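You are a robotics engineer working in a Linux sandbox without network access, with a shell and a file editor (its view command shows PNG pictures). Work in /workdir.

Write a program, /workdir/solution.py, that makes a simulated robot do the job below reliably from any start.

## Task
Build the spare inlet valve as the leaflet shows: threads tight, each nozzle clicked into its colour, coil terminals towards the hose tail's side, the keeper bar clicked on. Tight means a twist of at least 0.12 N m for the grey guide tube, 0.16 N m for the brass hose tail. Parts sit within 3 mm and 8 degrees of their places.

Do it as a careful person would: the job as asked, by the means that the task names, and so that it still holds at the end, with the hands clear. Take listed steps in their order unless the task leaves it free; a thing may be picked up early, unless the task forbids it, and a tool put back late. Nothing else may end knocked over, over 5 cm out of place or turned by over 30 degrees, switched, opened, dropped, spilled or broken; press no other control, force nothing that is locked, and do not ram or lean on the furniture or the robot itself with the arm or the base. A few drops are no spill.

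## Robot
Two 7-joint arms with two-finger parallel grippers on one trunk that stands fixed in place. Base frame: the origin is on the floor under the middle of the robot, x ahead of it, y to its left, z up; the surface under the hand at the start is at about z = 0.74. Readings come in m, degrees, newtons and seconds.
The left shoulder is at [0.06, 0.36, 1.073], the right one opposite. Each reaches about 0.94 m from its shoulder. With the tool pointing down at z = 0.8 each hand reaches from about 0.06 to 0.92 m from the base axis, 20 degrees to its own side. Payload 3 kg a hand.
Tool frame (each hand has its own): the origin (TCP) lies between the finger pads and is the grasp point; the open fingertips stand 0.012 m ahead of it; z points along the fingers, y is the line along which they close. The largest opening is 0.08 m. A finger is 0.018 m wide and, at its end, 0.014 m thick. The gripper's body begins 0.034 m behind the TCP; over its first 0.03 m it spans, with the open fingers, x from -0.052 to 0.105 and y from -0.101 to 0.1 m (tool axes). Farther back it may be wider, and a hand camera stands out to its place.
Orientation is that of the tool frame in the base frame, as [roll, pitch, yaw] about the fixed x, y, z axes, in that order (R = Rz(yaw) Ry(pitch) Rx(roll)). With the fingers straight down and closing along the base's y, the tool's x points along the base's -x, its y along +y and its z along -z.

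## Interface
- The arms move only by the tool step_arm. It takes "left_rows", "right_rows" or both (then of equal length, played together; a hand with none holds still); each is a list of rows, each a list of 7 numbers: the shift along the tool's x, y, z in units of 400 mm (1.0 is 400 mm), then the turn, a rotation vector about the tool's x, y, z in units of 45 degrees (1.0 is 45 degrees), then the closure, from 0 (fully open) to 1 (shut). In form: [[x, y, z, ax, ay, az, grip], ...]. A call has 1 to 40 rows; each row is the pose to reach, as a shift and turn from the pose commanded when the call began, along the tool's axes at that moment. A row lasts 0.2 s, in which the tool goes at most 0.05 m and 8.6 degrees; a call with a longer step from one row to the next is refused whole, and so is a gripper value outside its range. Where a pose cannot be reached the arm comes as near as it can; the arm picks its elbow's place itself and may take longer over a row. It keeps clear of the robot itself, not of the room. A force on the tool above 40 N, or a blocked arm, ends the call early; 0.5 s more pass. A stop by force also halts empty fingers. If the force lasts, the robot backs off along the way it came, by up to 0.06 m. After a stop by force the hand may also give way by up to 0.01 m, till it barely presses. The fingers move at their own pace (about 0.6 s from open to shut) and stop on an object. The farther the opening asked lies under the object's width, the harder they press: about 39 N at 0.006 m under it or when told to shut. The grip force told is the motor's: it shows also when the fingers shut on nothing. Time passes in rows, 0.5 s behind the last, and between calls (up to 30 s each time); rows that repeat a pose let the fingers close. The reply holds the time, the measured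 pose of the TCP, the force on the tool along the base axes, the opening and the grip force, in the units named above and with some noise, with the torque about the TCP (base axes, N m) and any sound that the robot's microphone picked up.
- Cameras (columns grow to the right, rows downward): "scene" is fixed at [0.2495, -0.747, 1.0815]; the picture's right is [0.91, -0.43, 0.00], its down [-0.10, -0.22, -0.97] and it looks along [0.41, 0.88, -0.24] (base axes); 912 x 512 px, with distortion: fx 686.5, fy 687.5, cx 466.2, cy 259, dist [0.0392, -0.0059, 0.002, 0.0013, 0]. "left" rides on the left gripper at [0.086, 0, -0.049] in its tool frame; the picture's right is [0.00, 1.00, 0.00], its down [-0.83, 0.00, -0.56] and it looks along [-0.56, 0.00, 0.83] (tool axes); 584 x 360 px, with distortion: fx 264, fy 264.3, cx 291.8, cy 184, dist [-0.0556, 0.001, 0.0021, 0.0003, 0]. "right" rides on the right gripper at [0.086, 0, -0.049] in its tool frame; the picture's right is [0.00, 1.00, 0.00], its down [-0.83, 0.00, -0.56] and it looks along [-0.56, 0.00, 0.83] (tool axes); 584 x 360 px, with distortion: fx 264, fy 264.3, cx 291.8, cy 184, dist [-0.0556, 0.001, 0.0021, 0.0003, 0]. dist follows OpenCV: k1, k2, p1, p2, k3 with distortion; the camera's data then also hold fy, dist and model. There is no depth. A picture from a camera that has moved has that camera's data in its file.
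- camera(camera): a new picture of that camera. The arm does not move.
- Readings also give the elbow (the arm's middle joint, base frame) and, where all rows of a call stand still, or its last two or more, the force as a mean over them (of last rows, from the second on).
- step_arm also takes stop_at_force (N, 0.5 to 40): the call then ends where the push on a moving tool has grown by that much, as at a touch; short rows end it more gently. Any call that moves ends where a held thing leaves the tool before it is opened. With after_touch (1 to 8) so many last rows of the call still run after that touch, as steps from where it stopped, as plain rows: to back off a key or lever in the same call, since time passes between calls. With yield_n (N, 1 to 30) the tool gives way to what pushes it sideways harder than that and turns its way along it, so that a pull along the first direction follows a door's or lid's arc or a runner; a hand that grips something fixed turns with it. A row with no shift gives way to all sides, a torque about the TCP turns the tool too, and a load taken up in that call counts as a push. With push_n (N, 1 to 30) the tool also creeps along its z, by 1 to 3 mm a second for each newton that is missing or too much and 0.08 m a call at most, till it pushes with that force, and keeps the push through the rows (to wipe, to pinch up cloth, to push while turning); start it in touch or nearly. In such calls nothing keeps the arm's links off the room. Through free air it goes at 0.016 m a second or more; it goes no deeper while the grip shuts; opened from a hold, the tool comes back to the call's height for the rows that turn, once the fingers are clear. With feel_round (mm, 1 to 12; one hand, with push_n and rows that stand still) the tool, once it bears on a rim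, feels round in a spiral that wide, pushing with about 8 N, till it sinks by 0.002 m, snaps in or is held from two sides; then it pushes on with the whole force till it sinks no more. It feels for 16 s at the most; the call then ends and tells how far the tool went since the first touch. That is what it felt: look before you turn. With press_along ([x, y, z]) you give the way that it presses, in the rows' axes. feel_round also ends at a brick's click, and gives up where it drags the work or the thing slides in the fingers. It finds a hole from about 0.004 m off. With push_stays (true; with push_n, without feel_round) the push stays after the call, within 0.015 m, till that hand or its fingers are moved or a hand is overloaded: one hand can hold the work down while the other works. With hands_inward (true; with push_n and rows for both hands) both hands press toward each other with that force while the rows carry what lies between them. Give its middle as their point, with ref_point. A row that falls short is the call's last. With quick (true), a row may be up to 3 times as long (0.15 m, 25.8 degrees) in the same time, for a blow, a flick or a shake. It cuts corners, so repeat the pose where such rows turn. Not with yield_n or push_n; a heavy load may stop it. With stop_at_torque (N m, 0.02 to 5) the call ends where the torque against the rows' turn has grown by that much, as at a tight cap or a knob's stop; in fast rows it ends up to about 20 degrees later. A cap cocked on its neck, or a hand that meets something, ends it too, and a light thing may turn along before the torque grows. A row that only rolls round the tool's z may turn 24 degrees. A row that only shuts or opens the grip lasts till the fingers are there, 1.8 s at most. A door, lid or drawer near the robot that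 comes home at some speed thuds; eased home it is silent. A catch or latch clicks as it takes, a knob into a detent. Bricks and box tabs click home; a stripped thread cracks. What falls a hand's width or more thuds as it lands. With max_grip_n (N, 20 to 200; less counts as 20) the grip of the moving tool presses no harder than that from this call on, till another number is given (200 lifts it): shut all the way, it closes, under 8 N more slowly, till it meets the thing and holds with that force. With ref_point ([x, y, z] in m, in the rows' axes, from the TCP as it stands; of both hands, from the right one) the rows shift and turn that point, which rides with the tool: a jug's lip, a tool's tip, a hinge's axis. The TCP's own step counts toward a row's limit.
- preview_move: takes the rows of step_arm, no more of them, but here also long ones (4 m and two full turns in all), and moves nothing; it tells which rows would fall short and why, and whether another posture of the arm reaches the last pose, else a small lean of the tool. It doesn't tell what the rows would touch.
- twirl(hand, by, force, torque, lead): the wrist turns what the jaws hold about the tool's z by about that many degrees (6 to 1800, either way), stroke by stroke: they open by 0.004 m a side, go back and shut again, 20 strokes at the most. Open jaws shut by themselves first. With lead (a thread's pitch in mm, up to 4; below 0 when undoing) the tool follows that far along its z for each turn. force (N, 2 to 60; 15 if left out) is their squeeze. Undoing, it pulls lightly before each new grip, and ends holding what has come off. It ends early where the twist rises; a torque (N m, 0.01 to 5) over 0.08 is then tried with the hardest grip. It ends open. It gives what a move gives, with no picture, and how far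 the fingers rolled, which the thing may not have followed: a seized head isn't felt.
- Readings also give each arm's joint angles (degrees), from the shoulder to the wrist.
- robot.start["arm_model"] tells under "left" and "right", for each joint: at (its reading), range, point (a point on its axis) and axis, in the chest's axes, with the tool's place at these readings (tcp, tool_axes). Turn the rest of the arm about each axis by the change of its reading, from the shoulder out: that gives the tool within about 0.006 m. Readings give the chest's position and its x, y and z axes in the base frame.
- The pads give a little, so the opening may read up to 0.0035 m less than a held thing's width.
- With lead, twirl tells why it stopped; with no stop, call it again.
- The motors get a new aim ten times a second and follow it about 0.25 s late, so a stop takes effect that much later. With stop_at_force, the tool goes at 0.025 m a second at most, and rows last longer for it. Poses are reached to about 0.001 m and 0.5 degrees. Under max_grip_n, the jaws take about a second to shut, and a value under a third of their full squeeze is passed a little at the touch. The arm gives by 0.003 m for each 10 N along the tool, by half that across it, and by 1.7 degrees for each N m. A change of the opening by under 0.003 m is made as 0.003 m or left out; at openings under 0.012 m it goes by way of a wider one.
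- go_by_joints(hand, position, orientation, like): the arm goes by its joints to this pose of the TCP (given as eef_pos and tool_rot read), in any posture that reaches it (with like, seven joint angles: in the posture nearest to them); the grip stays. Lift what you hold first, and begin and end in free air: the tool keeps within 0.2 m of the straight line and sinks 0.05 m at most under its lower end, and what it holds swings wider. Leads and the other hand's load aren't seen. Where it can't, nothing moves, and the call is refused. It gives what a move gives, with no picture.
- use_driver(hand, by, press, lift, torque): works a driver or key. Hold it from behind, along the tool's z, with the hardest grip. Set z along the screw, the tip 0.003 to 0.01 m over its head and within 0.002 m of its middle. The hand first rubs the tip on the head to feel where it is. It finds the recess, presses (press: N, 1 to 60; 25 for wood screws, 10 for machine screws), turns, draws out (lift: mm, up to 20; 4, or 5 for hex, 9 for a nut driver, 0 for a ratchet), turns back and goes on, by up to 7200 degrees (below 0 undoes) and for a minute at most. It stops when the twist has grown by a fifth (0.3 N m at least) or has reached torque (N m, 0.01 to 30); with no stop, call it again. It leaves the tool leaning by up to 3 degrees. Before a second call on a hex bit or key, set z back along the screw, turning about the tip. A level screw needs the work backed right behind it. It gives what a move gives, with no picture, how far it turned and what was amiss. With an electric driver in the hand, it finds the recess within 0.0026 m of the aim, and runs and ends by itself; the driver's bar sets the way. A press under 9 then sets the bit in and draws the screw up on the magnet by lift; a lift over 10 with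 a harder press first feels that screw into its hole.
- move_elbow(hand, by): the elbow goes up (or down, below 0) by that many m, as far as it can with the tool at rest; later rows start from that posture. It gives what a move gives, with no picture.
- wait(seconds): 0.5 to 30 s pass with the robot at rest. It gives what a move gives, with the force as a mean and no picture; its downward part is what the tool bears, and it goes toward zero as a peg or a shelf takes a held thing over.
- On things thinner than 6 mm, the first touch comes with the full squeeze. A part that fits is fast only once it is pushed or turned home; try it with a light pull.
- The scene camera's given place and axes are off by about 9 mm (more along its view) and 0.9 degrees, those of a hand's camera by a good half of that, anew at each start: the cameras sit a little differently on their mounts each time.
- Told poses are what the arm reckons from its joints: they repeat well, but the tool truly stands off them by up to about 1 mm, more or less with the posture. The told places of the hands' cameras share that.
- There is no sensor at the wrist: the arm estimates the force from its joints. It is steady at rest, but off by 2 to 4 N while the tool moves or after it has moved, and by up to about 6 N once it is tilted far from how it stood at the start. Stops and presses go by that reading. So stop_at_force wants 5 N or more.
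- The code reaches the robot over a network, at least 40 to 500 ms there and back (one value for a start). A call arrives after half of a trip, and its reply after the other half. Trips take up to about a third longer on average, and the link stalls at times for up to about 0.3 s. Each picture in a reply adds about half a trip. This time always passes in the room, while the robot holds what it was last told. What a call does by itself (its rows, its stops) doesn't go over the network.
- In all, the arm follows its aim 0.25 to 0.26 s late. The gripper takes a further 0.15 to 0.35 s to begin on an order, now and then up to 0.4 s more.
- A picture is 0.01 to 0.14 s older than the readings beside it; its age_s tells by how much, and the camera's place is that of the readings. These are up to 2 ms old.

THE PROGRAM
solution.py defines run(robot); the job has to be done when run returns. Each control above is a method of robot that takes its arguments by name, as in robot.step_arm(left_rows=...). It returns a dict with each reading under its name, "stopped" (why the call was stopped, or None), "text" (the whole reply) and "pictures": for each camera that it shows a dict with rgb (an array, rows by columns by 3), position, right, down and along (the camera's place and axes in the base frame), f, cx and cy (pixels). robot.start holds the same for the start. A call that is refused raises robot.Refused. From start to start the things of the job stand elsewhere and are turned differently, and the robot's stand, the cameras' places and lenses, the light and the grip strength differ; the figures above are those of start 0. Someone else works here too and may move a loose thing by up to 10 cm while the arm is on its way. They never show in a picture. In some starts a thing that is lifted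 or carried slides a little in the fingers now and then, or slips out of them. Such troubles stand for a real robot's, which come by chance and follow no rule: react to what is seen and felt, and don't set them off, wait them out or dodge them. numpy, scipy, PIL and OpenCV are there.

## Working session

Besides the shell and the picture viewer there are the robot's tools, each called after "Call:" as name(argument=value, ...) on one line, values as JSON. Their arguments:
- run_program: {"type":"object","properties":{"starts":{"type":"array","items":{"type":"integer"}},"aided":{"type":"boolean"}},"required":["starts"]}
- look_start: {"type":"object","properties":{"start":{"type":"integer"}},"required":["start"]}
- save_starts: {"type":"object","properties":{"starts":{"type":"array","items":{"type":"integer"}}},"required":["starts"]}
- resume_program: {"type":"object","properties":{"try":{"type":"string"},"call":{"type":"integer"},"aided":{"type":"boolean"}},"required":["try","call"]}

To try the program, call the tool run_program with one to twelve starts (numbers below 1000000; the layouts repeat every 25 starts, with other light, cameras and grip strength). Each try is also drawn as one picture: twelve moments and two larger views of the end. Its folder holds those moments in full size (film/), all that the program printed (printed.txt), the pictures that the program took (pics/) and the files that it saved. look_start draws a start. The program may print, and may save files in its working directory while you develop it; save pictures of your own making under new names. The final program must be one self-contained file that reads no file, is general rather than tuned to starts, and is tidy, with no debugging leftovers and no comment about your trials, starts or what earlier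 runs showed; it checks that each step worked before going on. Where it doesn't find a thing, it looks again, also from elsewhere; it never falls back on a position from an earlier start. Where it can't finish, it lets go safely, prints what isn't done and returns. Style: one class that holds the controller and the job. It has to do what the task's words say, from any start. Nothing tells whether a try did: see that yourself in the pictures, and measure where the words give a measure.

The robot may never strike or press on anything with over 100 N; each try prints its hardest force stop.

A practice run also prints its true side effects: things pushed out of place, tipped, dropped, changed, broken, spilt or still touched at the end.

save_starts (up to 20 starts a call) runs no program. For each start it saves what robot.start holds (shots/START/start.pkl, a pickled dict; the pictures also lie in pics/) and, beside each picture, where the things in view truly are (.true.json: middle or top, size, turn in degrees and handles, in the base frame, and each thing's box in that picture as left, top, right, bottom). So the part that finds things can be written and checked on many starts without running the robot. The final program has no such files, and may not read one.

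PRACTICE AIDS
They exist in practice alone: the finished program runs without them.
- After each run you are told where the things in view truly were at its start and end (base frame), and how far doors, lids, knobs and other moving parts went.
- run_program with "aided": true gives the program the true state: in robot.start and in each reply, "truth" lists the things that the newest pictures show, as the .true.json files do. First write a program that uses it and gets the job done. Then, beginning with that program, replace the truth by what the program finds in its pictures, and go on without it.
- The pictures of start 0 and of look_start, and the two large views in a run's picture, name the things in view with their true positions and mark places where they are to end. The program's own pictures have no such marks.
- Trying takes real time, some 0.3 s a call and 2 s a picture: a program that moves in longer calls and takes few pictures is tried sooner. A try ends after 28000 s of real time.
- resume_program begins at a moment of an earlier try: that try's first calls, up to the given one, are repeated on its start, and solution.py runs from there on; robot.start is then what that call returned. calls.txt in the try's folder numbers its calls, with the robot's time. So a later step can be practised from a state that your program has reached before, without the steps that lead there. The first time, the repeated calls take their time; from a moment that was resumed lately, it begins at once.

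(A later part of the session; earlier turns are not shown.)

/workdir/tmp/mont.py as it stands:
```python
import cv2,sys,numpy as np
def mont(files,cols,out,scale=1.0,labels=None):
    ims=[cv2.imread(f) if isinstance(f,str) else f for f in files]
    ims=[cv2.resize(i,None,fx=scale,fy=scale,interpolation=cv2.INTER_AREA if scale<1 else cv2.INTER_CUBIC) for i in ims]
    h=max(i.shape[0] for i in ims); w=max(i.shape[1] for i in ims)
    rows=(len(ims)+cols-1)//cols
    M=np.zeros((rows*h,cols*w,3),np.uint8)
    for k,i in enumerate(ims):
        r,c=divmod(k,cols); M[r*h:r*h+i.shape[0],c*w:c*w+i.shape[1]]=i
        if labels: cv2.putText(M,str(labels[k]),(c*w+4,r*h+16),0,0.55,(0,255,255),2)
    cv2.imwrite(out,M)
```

Call:
resume_program(try="006_start2", call=61, aided=true)

```text
start 2: the program ran to its end; ended at 294 s after 60 calls; force stops 2, the hardest at 40 N; side effects: none; picture: runs/007_start2/film.png
truly, at the start (base frame, m): diaphragm plunger middle [0.789, -0.084, 0.747], turned 134.0 degrees; blue solenoid coil middle [0.505, -0.223, 0.766], turned -55.0 degrees; diaphragm plunger middle [0.494, 0.13, 0.764], turned 148.0 degrees; blue solenoid coil middle [0.602, -0.232, 0.766], turned 6.0 degrees; diaphragm plunger middle [0.507, -0.113, 0.764], turned -85.0 degrees; blue solenoid coil middle [0.686, -0.187, 0.766], turned -123.0 degrees; diaphragm plunger middle [0.683, 0.257, 0.764], turned 70.0 degrees; blue solenoid coil middle [0.462, -0.052, 0.754], turned 92.0 degrees; orange inlet strainer middle [0.498, 0.017, 0.765], turned -114.0 degrees; grey guide tube middle [0.763, 0.08, 0.757], turned 50.0 degrees; red flow nozzle middle [0.775, -0.302, 0.747], turned -6.0 degrees; grey guide tube middle [0.598, 0.195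, 0.779], turned -90.0 degrees; yellow flow nozzle middle [0.634, -0.366, 0.747], turned -62.0 degrees; grey guide tube middle [0.658, 0.195, 0.779], turned -90.0 degrees; green flow nozzle middle [0.678, -0.348, 0.758], turned 87.0 degrees; grey guide tube middle [0.806, 0.231, 0.753], turned 100.0 degrees
truly, at the end (base frame, m): diaphragm plunger middle [0.789, -0.084, 0.747], turned 134.0 degrees; blue solenoid coil middle [0.505, -0.223, 0.766], turned -55.0 degrees; blue solenoid coil middle [0.602, -0.232, 0.766], turned 6.0 degrees; diaphragm plunger middle [0.507, -0.113, 0.764], turned -85.0 degrees; blue solenoid coil middle [0.686, -0.187, 0.766], turned -124.0 degrees; diaphragm plunger middle [0.683, 0.257, 0.764], turned 70.0 degrees; blue solenoid coil middle [0.462, -0.052, 0.754], turned 92.0 degrees; grey guide tube middle [0.763, 0.08, 0.757], turned 50.0 degrees; red flow nozzle middle [0.775, -0.302, 0.747], turned -6.0 degrees; grey guide tube middle [0.658, 0.038, 0.804], turned 86.0 degrees; yellow flow nozzle middle [0.634, -0.366, 0.747], turned -62.0 degrees; grey guide tube middle [0.658, 0.195, 0.779], turned -90.0 degrees; green flow nozzle middle [0.678, -0.348, 0.758], turned 87.0 degrees; grey guide tube middle [0.806, 0.231, 0.753], turned 100.0 degrees; blue flow nozzle middle [0.724, -0.376, 0.75], turned -77.0 degrees; brass hose tail middle [0.71, -0.04, 0.794], turned -22.0 degrees
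 80.0, 0.804)]
-6 -133.9 Tz 0.24 Fz 3.4 0.0128  [] [('diaph', 148.0, 0.792), ('grey ', 86.0, 0.804)]
grip t 258.7 left [0.6578, 0.038, 0.8216] [-179.9, -0.2, -133.9] F [-1.2, -1.1, 0.7] T [0.02, -0.26, 0.19] w 0.0238 0.0 q [35.4, 41.7, -8.1, 96.1, 8.2, 42.8, 69.4]   ['stops so far: 1, the hardest at 40 N']
go t 263.0 left [0.7103, -0.0405, 0.7974] [179.8, -0.1, -139.8] F [-0.7, 0.6, 1.4] T [-0.2, -0.1, 0.24] w 0.0458 0.1 q [35.5, 60.4, -6.0, 64.9, 6.4, 55.3, 69.0] STOP stopped in row 6 (left hand): the force on the tool passed its limit at 40 N (the readings are from after the stop); the commanded pose is now the measured one ['stops so far: 2, the hardest at 40 N', 'stopped in row 6 (left hand): the force on the tool passed its limit at 40 N (the readings are from after the stop); the commanded pose is now the measured one']
grip t 264.6 left [0.7102, -0.0404, 0.7975] [179.8, -0.1, -139.8] F [-1.2, 1.4, 1.0] T [-0.23, -0.1, 0.21] w 0.0324 32.3 q [35.5, 60.3, -6.0, 65.0, 6.4, 55.2, 69.0]   ['stops so far: 2, the hardest at 40 N']
3 -142.3 Tz 0.39 Fz 1.6 0.0323  [] [('orang', -114.0, 0.787)]
6 -145.6 Tz 0.46 Fz 1.3 0.0321  [] [('orang', -114.0, 0.787)]
9 -148.5 Tz 0.45 Fz 1.2 0.032  [] [('orang', -114.0, 0.787)]
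12 -151.1 Tz 0.63 Fz 2.2 0.0319  [] [('orang', -114.0, 0.787)]
15 -154.4 Tz 0.39 Fz 1.4 0.0319  [] [('orang', -114.0, 0.787)]
18 -157.0 Tz 0.56 Fz 1.4 0.0319  [] [('orang', -114.0, 0.787)]
21 -160.0 Tz 0.72 Fz 0.7 0.0319  [] [('orang', -114.0, 0.787)]
24 -163.1 Tz 0.65 Fz 0.8 0.032  [] [('orang', -114.0, 0.787)]
30 -169.0 Tz 0.44 Fz 0.7 0.0324  [] [('orang', -114.0, 0.787)]
36 -175.5 Tz 0.5 Fz 0.4 0.0324  [] [('orang', -114.0, 0.787)]
42 178.4 Tz 0.35 Fz 0.5 0.032  [] [('orang', -114.0, 0.787)]
48 172.8 Tz 0.57 Fz 0.4 0.0317  [] [('orang', -114.0, 0.787)]
54 167.0 Tz 0.68 Fz 0.9 0.032  [] [('orang', -114.0, 0.787)]
60 161.0 Tz 0.69 Fz -0.2 0.0324  [] [('orang', -114.0, 0.787)]
66 154.8 Tz 0.51 Fz 0.5 0.0324  [] [('orang', -114.0, 0.787)]
72 148.5 Tz 0.33 Fz -0.2 0.032  [] [('orang', -114.0, 0.787)]
78 142.8 Tz 0.52 Fz 0.0 0.0317  [] [('orang', -114.0, 0.787)]
84 137.1 Tz 0.85 Fz -0.4 0.032  [] [('orang', -114.0, 0.787)]
90 130.9 Tz 0.55 Fz -0.3 0.0324  [] [('orang', -114.0, 0.787)]
96 124.5 Tz 0.34 Fz 0.0 0.0324  [] [('orang', -114.0, 0.787)]
grip t 292.6 left [0.7105, -0.0409, 0.7976] [-180.0, -0.3, 124.0] F [1.0, 0.9, -0.3] T [-0.21, 0.07, 0.16] w 0.0464 0.0 q [25.2, 60.8, 10.1, 64.6, -10.8, 55.7, -19.6]   ['stops so far: 2, the hardest at 40 N']
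```

```bash
cd /workdir && ls -la . dev runs && cat dev/base.py && cat solution.py
```

```text
.:
total 40
drwxr-xr-x  8 agent agent 4096 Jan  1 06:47 .
drwxr-xr-x 22 root  root  4096 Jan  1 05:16 ..
drwxr-xr-x  3 agent agent 4096 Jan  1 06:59 dev
drwxr-xr-x  2 agent agent 4096 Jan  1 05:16 pics
drwxr-xr-x  8 agent agent 4096 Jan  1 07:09 runs
drwxr-xr-x 14 agent agent 4096 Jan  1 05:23 shots
-rw-r--r--  1 agent agent  990 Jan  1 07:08 solution.py
drwxr-xr-x  3 agent agent 4096 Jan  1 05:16 start0
drwxr-xr-x  2 agent agent 4096 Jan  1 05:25 tmp

dev:
total 64
drwxr-xr-x 3 agent agent 4096 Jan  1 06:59 .
drwxr-xr-x 8 agent agent 4096 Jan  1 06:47 ..
drwxr-xr-x 2 agent agent 4096 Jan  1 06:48 __pycache__
-rw-r--r-- 1 agent agent 2841 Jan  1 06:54 ba.py
-rw-r--r-- 1 agent agent 2388 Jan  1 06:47 base.py
-rw-r--r-- 1 agent agent  293 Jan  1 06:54 cal2.pkl
-rw-r--r-- 1 agent agent  327 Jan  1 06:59 cal2b.pkl
-rw-r--r-- 1 agent agent  327 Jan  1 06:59 cal2c.pkl
-rw-r--r-- 1 agent agent 1295 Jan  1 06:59 m_body.py
-rw-r--r-- 1 agent agent 1311 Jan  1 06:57 m_dots.py
-rw-r--r-- 1 agent agent 2631 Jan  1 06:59 m_fing.py
-rw-r--r-- 1 agent agent 1925 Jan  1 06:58 m_parts.py
-rw-r--r-- 1 agent agent 2873 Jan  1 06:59 m_parts2.py
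-rw-r--r-- 1 agent agent 6370 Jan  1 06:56 meas.py
-rw-r--r-- 1 agent agent  635 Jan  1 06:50 view.py

runs:
total 32
drwxr-xr-x 8 agent agent 4096 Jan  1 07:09 .
drwxr-xr-x 8 agent agent 4096 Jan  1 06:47 ..
drwxr-xr-x 3 agent agent 4096 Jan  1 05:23 002_start1
drwxr-xr-x 4 agent agent 4096 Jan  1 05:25 003_start0
drwxr-xr-x 4 agent agent 4096 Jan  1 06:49 004_start2
drwxr-xr-x 4 agent agent 4096 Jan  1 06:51 005_start2
drwxr-xr-x 4 agent agent 4096 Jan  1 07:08 006_start2
drwxr-xr-x 4 agent agent 4096 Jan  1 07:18 007_start2
import numpy as np, time, pickle, json, cv2
from scipy.spatial.transform import Rotation as Ro
DOWN=np.diag([-1.,1,-1])
CAM_R=np.array([[0,1,0],[-.827,0,-.5622],[-.5622,0,.827]]).T
CAM_P=np.array([.086,0,-.049])
def Rz(d): return Ro.from_euler('z',d,degrees=True).as_matrix()
def Ry(d): return Ro.from_euler('y',d,degrees=True).as_matrix()
def Rx(d): return Ro.from_euler('x',d,degrees=True).as_matrix()
def pose(r,h):
    return np.array(r[h+'_eef_pos']), Ro.from_euler('xyz',r[h+'_tool_rot'],degrees=True).as_matrix()
class Dev:
    def __init__(s,robot):
        s.robot=robot; s.r=robot.start; s.g={h:1-s.r[h+'_gripper_width']/.08 if s.r[h+'_finger_force']<5 else 1 for h in('left','right')}; s.n=0
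        s.g={h:float(np.clip(g,0,1)) for h,g in s.g.items()}
    def show(s,h,tag=''):
        r=s.r
        extra=[l for l in r['text'].split('\n') if not l.startswith(('left_','right_','chest','t:','left joints','right joints'))]
        print(tag,'t',r['t'],h,r[h+'_eef_pos'],r[h+'_tool_rot'],'F',r[h+'_contact_force'],'T',r[h+'_torque'],'w',r[h+'_gripper_width'],r[h+'_finger_force'],'q',r[h+'_joint angles'],'STOP' if r['stopped'] else '',r['stopped'] or '',extra)
    def go(s,h,p,R,g=None,step=.04,hold=1,quiet=False,**kw):
        if g is not None: s.g[h]=g
        p0,R0=pose(s.r,h)
        d=R0.T@(np.array(p)-p0); w=Ro.from_matrix(R0.T@R).as_rotvec(degrees=True)
        n=int(max(np.linalg.norm(d)/step,np.linalg.norm(w)/8,0))+1
        rows=[list(d*k/n/0.4)+list(w*k/n/45)+[s.g[h]] for k in range(1,n+1)]
        rows+= [rows[-1]]*hold
        s.r=s.robot.step_arm(**{h+'_rows':rows[:40]},**kw)
        if not quiet: s.show(h,'go')
    def grip(s,h,g,**kw):
        s.g[h]=g
        s.r=s.robot.step_arm(**{h+'_rows':[[0,0,0,0,0,0,g]]},**kw); s.show(h,'grip')
    def snap(s,h,name=None):
        r=s.robot.camera(camera=h); p=r['pictures'][h]
        p=dict(p); p['hand']=h
        if h!='scene':
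            p['tcp'],p['R']=pose(s.r,h); p['w']=s.r[h+'_gripper_width']
        p['truth']=r.get('truth')
        s.n+=1
        pickle.dump(p,open(f'{name or "v%02d"%s.n}.pkl','wb'))
        return p
    def look(s,h,target,dist,yaw=0,tilt=0,name=None,**kw):
        "camera axis through target; tool = Rz(yaw) Ry(tilt) DOWN"
        R=Rz(yaw)@Ry(tilt)@DOWN
        c=np.array(target)-R@CAM_R[:,2]*dist
        s.go(h,c-R@CAM_P,R,hold=2,**kw)
        return s.snap(h,name)
import sys; sys.path.insert(0,'/workdir/dev')
from base import *
def run(robot):
    d=Dev(robot); L='left'
    B=np.array([.658,-.0397,.751])
    def curve(q,z,w,steps):
        d.go(L,[q[0],q[1],.88],Rz(40)@DOWN,g=1-(w+.012)/.08,quiet=True)
        d.go(L,[q[0],q[1],z],Rz(40)@DOWN,hold=2,step=.02)
        d.grip(L,1); a=0
        for s in steps:
            a+=s
            d.r=robot.step_arm(left_rows=[[0,0,0,0,0,s/45*k/2,1] for k in(1,2,2,2)])
            r=d.r; print(a,r['left_tool_rot'][2],'Tz',r['left_torque'][2],'Fz',r['left_contact_force'][2],r['left_gripper_width'],r['stopped'] or '',[l for l in r['text'].split('\n') if 'sound' in l or 'crack' in l],[(t['name'][:5],t['yaw'],t['centre'][2]) for t in r['truth'] if abs(t['centre'][0]-q[0])+abs(t['centre'][1]-q[1])<.01])
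        d.grip(L,1-(w+.012)/.08); d.snap(L); d.go(L,[q[0],q[1],.88],pose(d.r,L)[1],quiet=True)
    curve(B+[0,.078,0],.822,.012,[3]*8+[6]*6+[-3]*6+[-6]*8)
    curve(B+[.052,0,0],.789,.034,[3]*8+[6]*12)
```

```bash
cd /workdir && cat runs/007_start2/printed.txt | cut -c1-250 | head -150; cat dev/meas.py
```

```text
go t 218.8 left [0.658, 0.0378, 0.8222] [-179.8, -0.2, -139.8] F [-0.8, -0.4, -1.0] T [-0.06, -0.12, 0.25] w 0.0244 0.0 q [34.7, 41.5, -7.2, 96.1, 7.4, 42.7, 64.1]   ['stops so far: 1, the hardest at 40 N']
grip t 220.0 left [0.658, 0.0379, 0.8223] [-179.8, -0.2, -139.7] F [-0.7, 0.0, -0.8] T [-0.06, -0.07, 0.25] w 0.0126 31.5 q [34.7, 41.5, -7.2, 96.1, 7.4, 42.7, 64.1]   ['stops so far: 1, the hardest at 40 N']
3 -142.6 Tz 0.33 Fz -1.5 0.0126  [] [('diaph', 148.0, 0.792), ('grey ', 26.0, 0.804)]
6 -145.5 Tz 0.4 Fz -1.4 0.0126  [] [('diaph', 148.0, 0.792), ('grey ', 24.0, 0.804)]
9 -148.4 Tz 0.44 Fz -0.7 0.0126  [] [('diaph', 148.0, 0.792), ('grey ', 21.0, 0.803)]
12 -151.2 Tz 0.43 Fz -0.8 0.0129  [] [('diaph', 148.0, 0.792), ('grey ', 21.0, 0.803)]
15 -154.5 Tz 0.48 Fz -1.6 0.0129  [] [('diaph', 148.0, 0.792), ('grey ', 21.0, 0.803)]
18 -157.6 Tz 0.35 Fz -0.7 0.013  [] [('diaph', 148.0, 0.792), ('grey ', 21.0, 0.803)]
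21 -160.7 Tz 0.31 Fz -0.7 0.013  [] [('diaph', 148.0, 0.792), ('grey ', 21.0, 0.803)]
24 -163.5 Tz 0.24 Fz -0.7 0.0129  [] [('diaph', 148.0, 0.792), ('grey ', 21.0, 0.803)]
30 -169.6 Tz 0.3 Fz -1.0 0.0128  [] [('diaph', 148.0, 0.792), ('grey ', 21.0, 0.803)]
36 -175.1 Tz 0.33 Fz -0.4 0.0126  [] [('diaph', 148.0, 0.792), ('grey ', 21.0, 0.803)]
42 178.8 Tz 0.44 Fz 0.6 0.0129  [] [('diaph', 148.0, 0.792), ('grey ', 21.0, 0.803)]
48 172.6 Tz 0.43 Fz 0.2 0.013  [] [('diaph', 148.0, 0.792), ('grey ', 21.0, 0.803)]
54 166.5 Tz 0.28 Fz -0.1 0.0129  [] [('diaph', 148.0, 0.792), ('grey ', 21.0, 0.803)]
60 160.4 Tz 0.36 Fz 0.9 0.0128  [] [('diaph', 148.0, 0.792), ('grey ', 21.0, 0.803)]
57 162.8 Tz 0.03 Fz 1.0 0.0128  [] [('diaph', 148.0, 0.792), ('grey ', 23.0, 0.804)]
54 165.9 Tz -0.03 Fz 0.1 0.0128  [] [('diaph', 148.0, 0.792), ('grey ', 26.0, 0.804)]
51 168.8 Tz -0.05 Fz -0.4 0.0128  [] [('diaph', 148.0, 0.792), ('grey ', 29.0, 0.804)]
48 172.0 Tz 0.02 Fz 0.3 0.0128  [] [('diaph', 148.0, 0.792), ('grey ', 32.0, 0.804)]
45 174.8 Tz 0.05 Fz -0.3 0.0128  [] [('diaph', 148.0, 0.792), ('grey ', 35.0, 0.804)]
42 177.9 Tz 0.12 Fz 0.2 0.0128  [] [('diaph', 148.0, 0.792), ('grey ', 38.0, 0.804)]
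36 -176.1 Tz 0.11 Fz 0.3 0.0128  [] [('diaph', 148.0, 0.792), ('grey ', 44.0, 0.804)]
30 -169.9 Tz 0.16 Fz 0.8 0.0128  [] [('diaph', 148.0, 0.792), ('grey ', 50.0, 0.804)]
24 -164.0 Tz 0.26 Fz -0.2 0.0128  [] [('diaph', 148.0, 0.792), ('grey ', 56.0, 0.804)]
18 -158.0 Tz 0.11 Fz 0.5 0.0128  [] [('diaph', 148.0, 0.792), ('grey ', 62.0, 0.804)]
12 -152.0 Tz 0.11 Fz 3.2 0.0128  [] [('diaph', 148.0, 0.792), ('grey ', 68.0, 0.804)]
6 -146.0 Tz 0.22 Fz 3.4 0.0128  [] [('diaph', 148.0, 0.792), ('grey ', 74.0, 0.804)]
0 -139.9 Tz 0.3 Fz 3.2 0.0128  [] [('diaph', 148.0, 0.792), ('grey ', 80.0, 0.804)]
-6 -133.9 Tz 0.24 Fz 3.4 0.0128  [] [('diaph', 148.0, 0.792), ('grey ', 86.0, 0.804)]
grip t 258.7 left [0.6578, 0.038, 0.8216] [-179.9, -0.2, -133.9] F [-1.2, -1.1, 0.7] T [0.02, -0.26, 0.19] w 0.0238 0.0 q [35.4, 41.7, -8.1, 96.1, 8.2, 42.8, 69.4]   ['stops so far: 1, the hardest at 40 N']
go t 263.0 left [0.7103, -0.0405, 0.7974] [179.8, -0.1, -139.8] F [-0.7, 0.6, 1.4] T [-0.2, -0.1, 0.24] w 0.0458 0.1 q [35.5, 60.4, -6.0, 64.9, 6.4, 55.3, 69.0] STOP stopped in row 6 (left hand): the force on the tool passed its limit at 40 N (the re
grip t 264.6 left [0.7102, -0.0404, 0.7975] [179.8, -0.1, -139.8] F [-1.2, 1.4, 1.0] T [-0.23, -0.1, 0.21] w 0.0324 32.3 q [35.5, 60.3, -6.0, 65.0, 6.4, 55.2, 69.0]   ['stops so far: 2, the hardest at 40 N']
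3 -142.3 Tz 0.39 Fz 1.6 0.0323  [] [('orang', -114.0, 0.787)]
6 -145.6 Tz 0.46 Fz 1.3 0.0321  [] [('orang', -114.0, 0.787)]
9 -148.5 Tz 0.45 Fz 1.2 0.032  [] [('orang', -114.0, 0.787)]
12 -151.1 Tz 0.63 Fz 2.2 0.0319  [] [('orang', -114.0, 0.787)]
15 -154.4 Tz 0.39 Fz 1.4 0.0319  [] [('orang', -114.0, 0.787)]
18 -157.0 Tz 0.56 Fz 1.4 0.0319  [] [('orang', -114.0, 0.787)]
21 -160.0 Tz 0.72 Fz 0.7 0.0319  [] [('orang', -114.0, 0.787)]
24 -163.1 Tz 0.65 Fz 0.8 0.032  [] [('orang', -114.0, 0.787)]
30 -169.0 Tz 0.44 Fz 0.7 0.0324  [] [('orang', -114.0, 0.787)]
36 -175.5 Tz 0.5 Fz 0.4 0.0324  [] [('orang', -114.0, 0.787)]
42 178.4 Tz 0.35 Fz 0.5 0.032  [] [('orang', -114.0, 0.787)]
48 172.8 Tz 0.57 Fz 0.4 0.0317  [] [('orang', -114.0, 0.787)]
54 167.0 Tz 0.68 Fz 0.9 0.032  [] [('orang', -114.0, 0.787)]
60 161.0 Tz 0.69 Fz -0.2 0.0324  [] [('orang', -114.0, 0.787)]
66 154.8 Tz 0.51 Fz 0.5 0.0324  [] [('orang', -114.0, 0.787)]
72 148.5 Tz 0.33 Fz -0.2 0.032  [] [('orang', -114.0, 0.787)]
78 142.8 Tz 0.52 Fz 0.0 0.0317  [] [('orang', -114.0, 0.787)]
84 137.1 Tz 0.85 Fz -0.4 0.032  [] [('orang', -114.0, 0.787)]
90 130.9 Tz 0.55 Fz -0.3 0.0324  [] [('orang', -114.0, 0.787)]
96 124.5 Tz 0.34 Fz 0.0 0.0324  [] [('orang', -114.0, 0.787)]
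grip t 292.6 left [0.7105, -0.0409, 0.7976] [-180.0, -0.3, 124.0] F [1.0, 0.9, -0.3] T [-0.21, 0.07, 0.16] w 0.0464 0.0 q [25.2, 60.8, 10.1, 64.6, -10.8, 55.7, -19.6]   ['stops so far: 2, the hardest at 40 N']
import sys; sys.path.insert(0,'/workdir/dev')
from ba import *
from scipy.ndimage import map_coordinates
from mont import mont
# primitives in mm: ('c',r,z0,z1,x,y,bore,floor)  ('b',x0,x1,y0,y1,z0,z1)
def cyl(r,z0,z1,x=0,y=0,bore=0,floor=None): return ('c',r,z0,z1,x,y,bore,z0-1 if floor is None else floor)
def box(*a): return ('b',)+a
def samples(shape,c,n=36):
    X=[];T=[];N=[]
    a=np.linspace(0,2*np.pi,n,endpoint=False); ring=np.c_[np.cos(a),np.sin(a),0*a]; tan=np.c_[-np.sin(a),np.cos(a),0*a]; s=np.linspace(.15,.85,8)[:,None]
    for p in shape:
        if p[0]=='c':
            _,r,z0,z1,x,y,b,fl=p
            for rr,z,sg in [(r,z0,1),(r,z1,1)]+([(b,z1,-1)] if b else [])+([(b,z0,-1)] if b and fl<z0 else []):
                X.append(rr*ring+[x,y,z]);T.append(tan);N.append(sg*ring)
            d=np.hypot(c[0]-x,c[1]-y); a0=np.arctan2(c[1]-y,c[0]-x); da=np.arccos(min(r/d,1))
            for t in (a0+da,a0-da):
                o=np.array([np.cos(t),np.sin(t),0])
                X.append(r*o+[x,y,z0]+s*[0,0,z1-z0]);T.append(np.tile([0,0,1.],(8,1)));N.append(np.tile(o,(8,1)))
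        else:
            lo=np.array(p[1::2],float);hi=np.array(p[2::2],float)
            for k in range(3):
                i,j=(k+1)%3,(k+2)%3
                for u in (0,1):
                    for w in (0,1):
                        q=lo.copy();q[i]=(lo,hi)[u][i];q[j]=(lo,hi)[w][j];o=np.zeros(3);o[i]=2*u-1;o[j]=2*w-1
                        X.append(q+s*np.eye(3)[k]*(hi-lo)[k]);T.append(np.tile(np.eye(3)[k],(8,1)));N.append(np.tile(o,(8,1)))
    return np.concatenate(X),np.concatenate(T),np.concatenate(N)
def blocked(shape,c,X,e=.15,far=1):
    D=X-c; out=np.zeros(len(X),bool)
    def slab(k,lo,hi):
        a=(lo-c[k])/(D[:,k]+1e-12);b=(hi-c[k])/(D[:,k]+1e-12);return np.minimum(a,b),np.maximum(a,b)
    def tube(r,x,y):
        o=c[:2]-[x,y];A=(D[:,:2]**2).sum(1)+1e-12;B=D[:,:2]@o;Q=B*B-A*(o@o-r*r);q=np.sqrt(np.maximum(Q,0));return (-B-q)/A,(-B+q)/A
    for p in shape:
        if p[0]=='c':
            _,r,z0,z1,x,y,b,fl=p
            t0,t1=tube(r-e,x,y);s0,s1=slab(2,z0-.01,z1-min(e,(z1-z0)/2));t0=np.maximum(np.maximum(t0,s0),0);t1=np.minimum(np.minimum(t1,s1),far)
            hit=t1>t0+1e-5
            if b:
                u0,u1=tube(b+e,x,y);s0,s1=slab(2,fl-e,z1+1);hit&=~((np.maximum(u0,s0)<=t0)&(np.minimum(u1,s1)>=t1))
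        else:
            I=[slab(k,p[1+2*k]+e,p[2+2*k]-e) for k in range(3)]
            hit=np.minimum(np.min([i[1] for i in I],0),far)>np.maximum(np.max([i[0] for i in I],0),0)
        out|=hit
    return out
def edges(v,u,n,reach,minstr=4):
    img=v.setdefault('img',cv2.GaussianBlur(v['rgb'].astype(np.float32),(0,0),.5))
    s=np.arange(-reach-1,reach+1.01,.25); t=n[:,::-1]*[1,-1]
    prof=0
    for k in (-.7,0,.7):
        P=(u[:,None]+s[None,:,None]*n[:,None]+k*t[:,None]).astype(np.float32)
        prof=prof+cv2.remap(img,P[...,0],P[...,1],cv2.INTER_CUBIC)/3
    g=np.linalg.norm(prof[:,4:]-prof[:,:-4],axis=2); s=s[2:-2]
    pk=(g[:,1:-1]>=g[:,:-2])&(g[:,1:-1]>g[:,2:])
    sc=pk*g[:,1:-1]*np.exp(-.5*(s[1:-1]/(reach*.8))**2); k=sc.argmax(1)+1; i=np.arange(len(u))
    a,b,c=g[i,k-1],g[i,k],g[i,k+1]
    off=s[k]+.125*(a-c)/np.minimum(a-2*b+c,-1e-6)
    return off,np.where(sc.max(1)>0,np.clip((b-minstr)/12,0,1),0)
def fit(build,P,free,V,reaches=(4,3,2,2,1.5,1.5),cal=None,sil=False,show=None,calfree=True,zoom=3,skip=None):
    "build(P,v)->[(shape,R,p)] ; P dict of parameters"
    P=dict(P); names=list(free); cal=dict(cal)
    def geo(P,v,c,dv=np.zeros(3)):
        setcal(v,c); v['cp']=v['cp']+dv*1e-3; U=[];TT=[];NN=[];XX=[]
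        for shape,R,p in build(P,v):
            X,T,N=samples(shape,(v['cp']*1e3-p)@R); XX.append(X@R.T+p);TT.append(T@R.T);NN.append(N@R.T)
        return np.concatenate(XX),np.concatenate(TT),np.concatenate(NN)
    dv=np.zeros((len(V),3)); nf=len(names)
    for it,reach in enumerate(reaches):
        H=np.zeros((nf+12+3*len(V),)*2);gr=np.zeros(len(H));allr=[];ims=[]
        for vi,v in enumerate(V):
            c=cal[v['hand']]; X,T,N=geo(P,v,c,dv[vi]); u=project(v,X*1e-3); t=project(v,(X+.1*T)*1e-3)-u
            n=t[:,::-1]*[1,-1]; n/=np.linalg.norm(n,axis=1,keepdims=True)+1e-12
            ok=(u>6).all(1)&(u<[578,354]).all(1)&((X*1e-3-v['cp'])@v['cR'][:,2]>.03)
            if not skip: ok&=~((u[:,1]>262)&(abs(abs(u[:,0]-292)-165)<72))
            else: ok&=skip(X,v)
            for shape,R,p in build(P,v): ok&=~blocked(shape,(v['cp']*1e3-p)@R,(X-p)@R)
            if sil:
                side=np.cross(X-v['cp']*1e3,T); side/=np.linalg.norm(side,axis=1,keepdims=True)+1e-12
                fr=[np.any([blocked(shape,(v['cp']*1e3-p)@R,(X+sg*.5*side-p)@R,far=9) for shape,R,p in build(P,v)],0) for sg in(1,-1)]
                ok&=fr[0]^fr[1]
            if ok.sum()<5: continue
            off,w=edges(v,u[ok],n[ok],reach); w=w/(1+(off/(.25*reach))**2); allr.append(off[w>.01])
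            J=np.zeros((ok.sum(),len(H))); du=lambda X2:((project(v,X2[ok]*1e-3)-u[ok])*n[ok]).sum(1)
            for k,nm in enumerate(names):
                Q=dict(P);Q[nm]+=.01;J[:,k]=du(geo(Q,v,c,dv[vi])[0])/.01
            o=nf+6*(v['hand']=='right')
            if calfree:
                for k in range(6): J[:,o+k]=du(geo(P,v,c+np.eye(6)[k]*1e-5,dv[vi])[0])/.01
            for k in range(3): J[:,nf+12+3*vi+k]=du(geo(P,v,c,dv[vi]+np.eye(3)[k]*.01)[0])/.01
            H+=J.T@(J*w[:,None]);gr+=J.T@(w*off)
            if show is not None and it==len(reaches)-1:
                im=cv2.resize((255*(v['rgb'][...,::-1]/255.)**.75).astype(np.uint8),None,fx=zoom,fy=zoom,interpolation=cv2.INTER_CUBIC); q=(u[ok]*zoom+(zoom-1)/2).round().astype(int)
                for a in q: im[a[1]:a[1]+2,a[0]:a[0]+2]=(255,0,255)
                a=np.maximum(q.min(0)-20,0);b=q.max(0)+20; ims.append(im[a[1]:b[1],a[0]:b[0]])
        lam=np.r_[np.full(nf,.3),np.full(12,.01),np.full(3*len(V),20)]; gr[nf+12:]-=20*dv.ravel()
        d=np.linalg.solve(H+np.diag(lam),gr)
        for k,nm in enumerate(names): P[nm]+=d[k]
        cal['left']=cal['left']+d[nf:nf+6]*1e-3; cal['right']=cal['right']+d[nf+6:nf+12]*1e-3; dv+=d[nf+12:].reshape(-1,3)
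    print({k:round(float(P[k]),2) for k in names},'mad',np.median(abs(np.concatenate(allr))).round(3))
    if show is not None: show+=ims
    return P,cal,dv
def views(ns,run='004_start2'): return [load(f'/workdir/runs/{run}/v{n:02d}.pkl') for n in ns]
```

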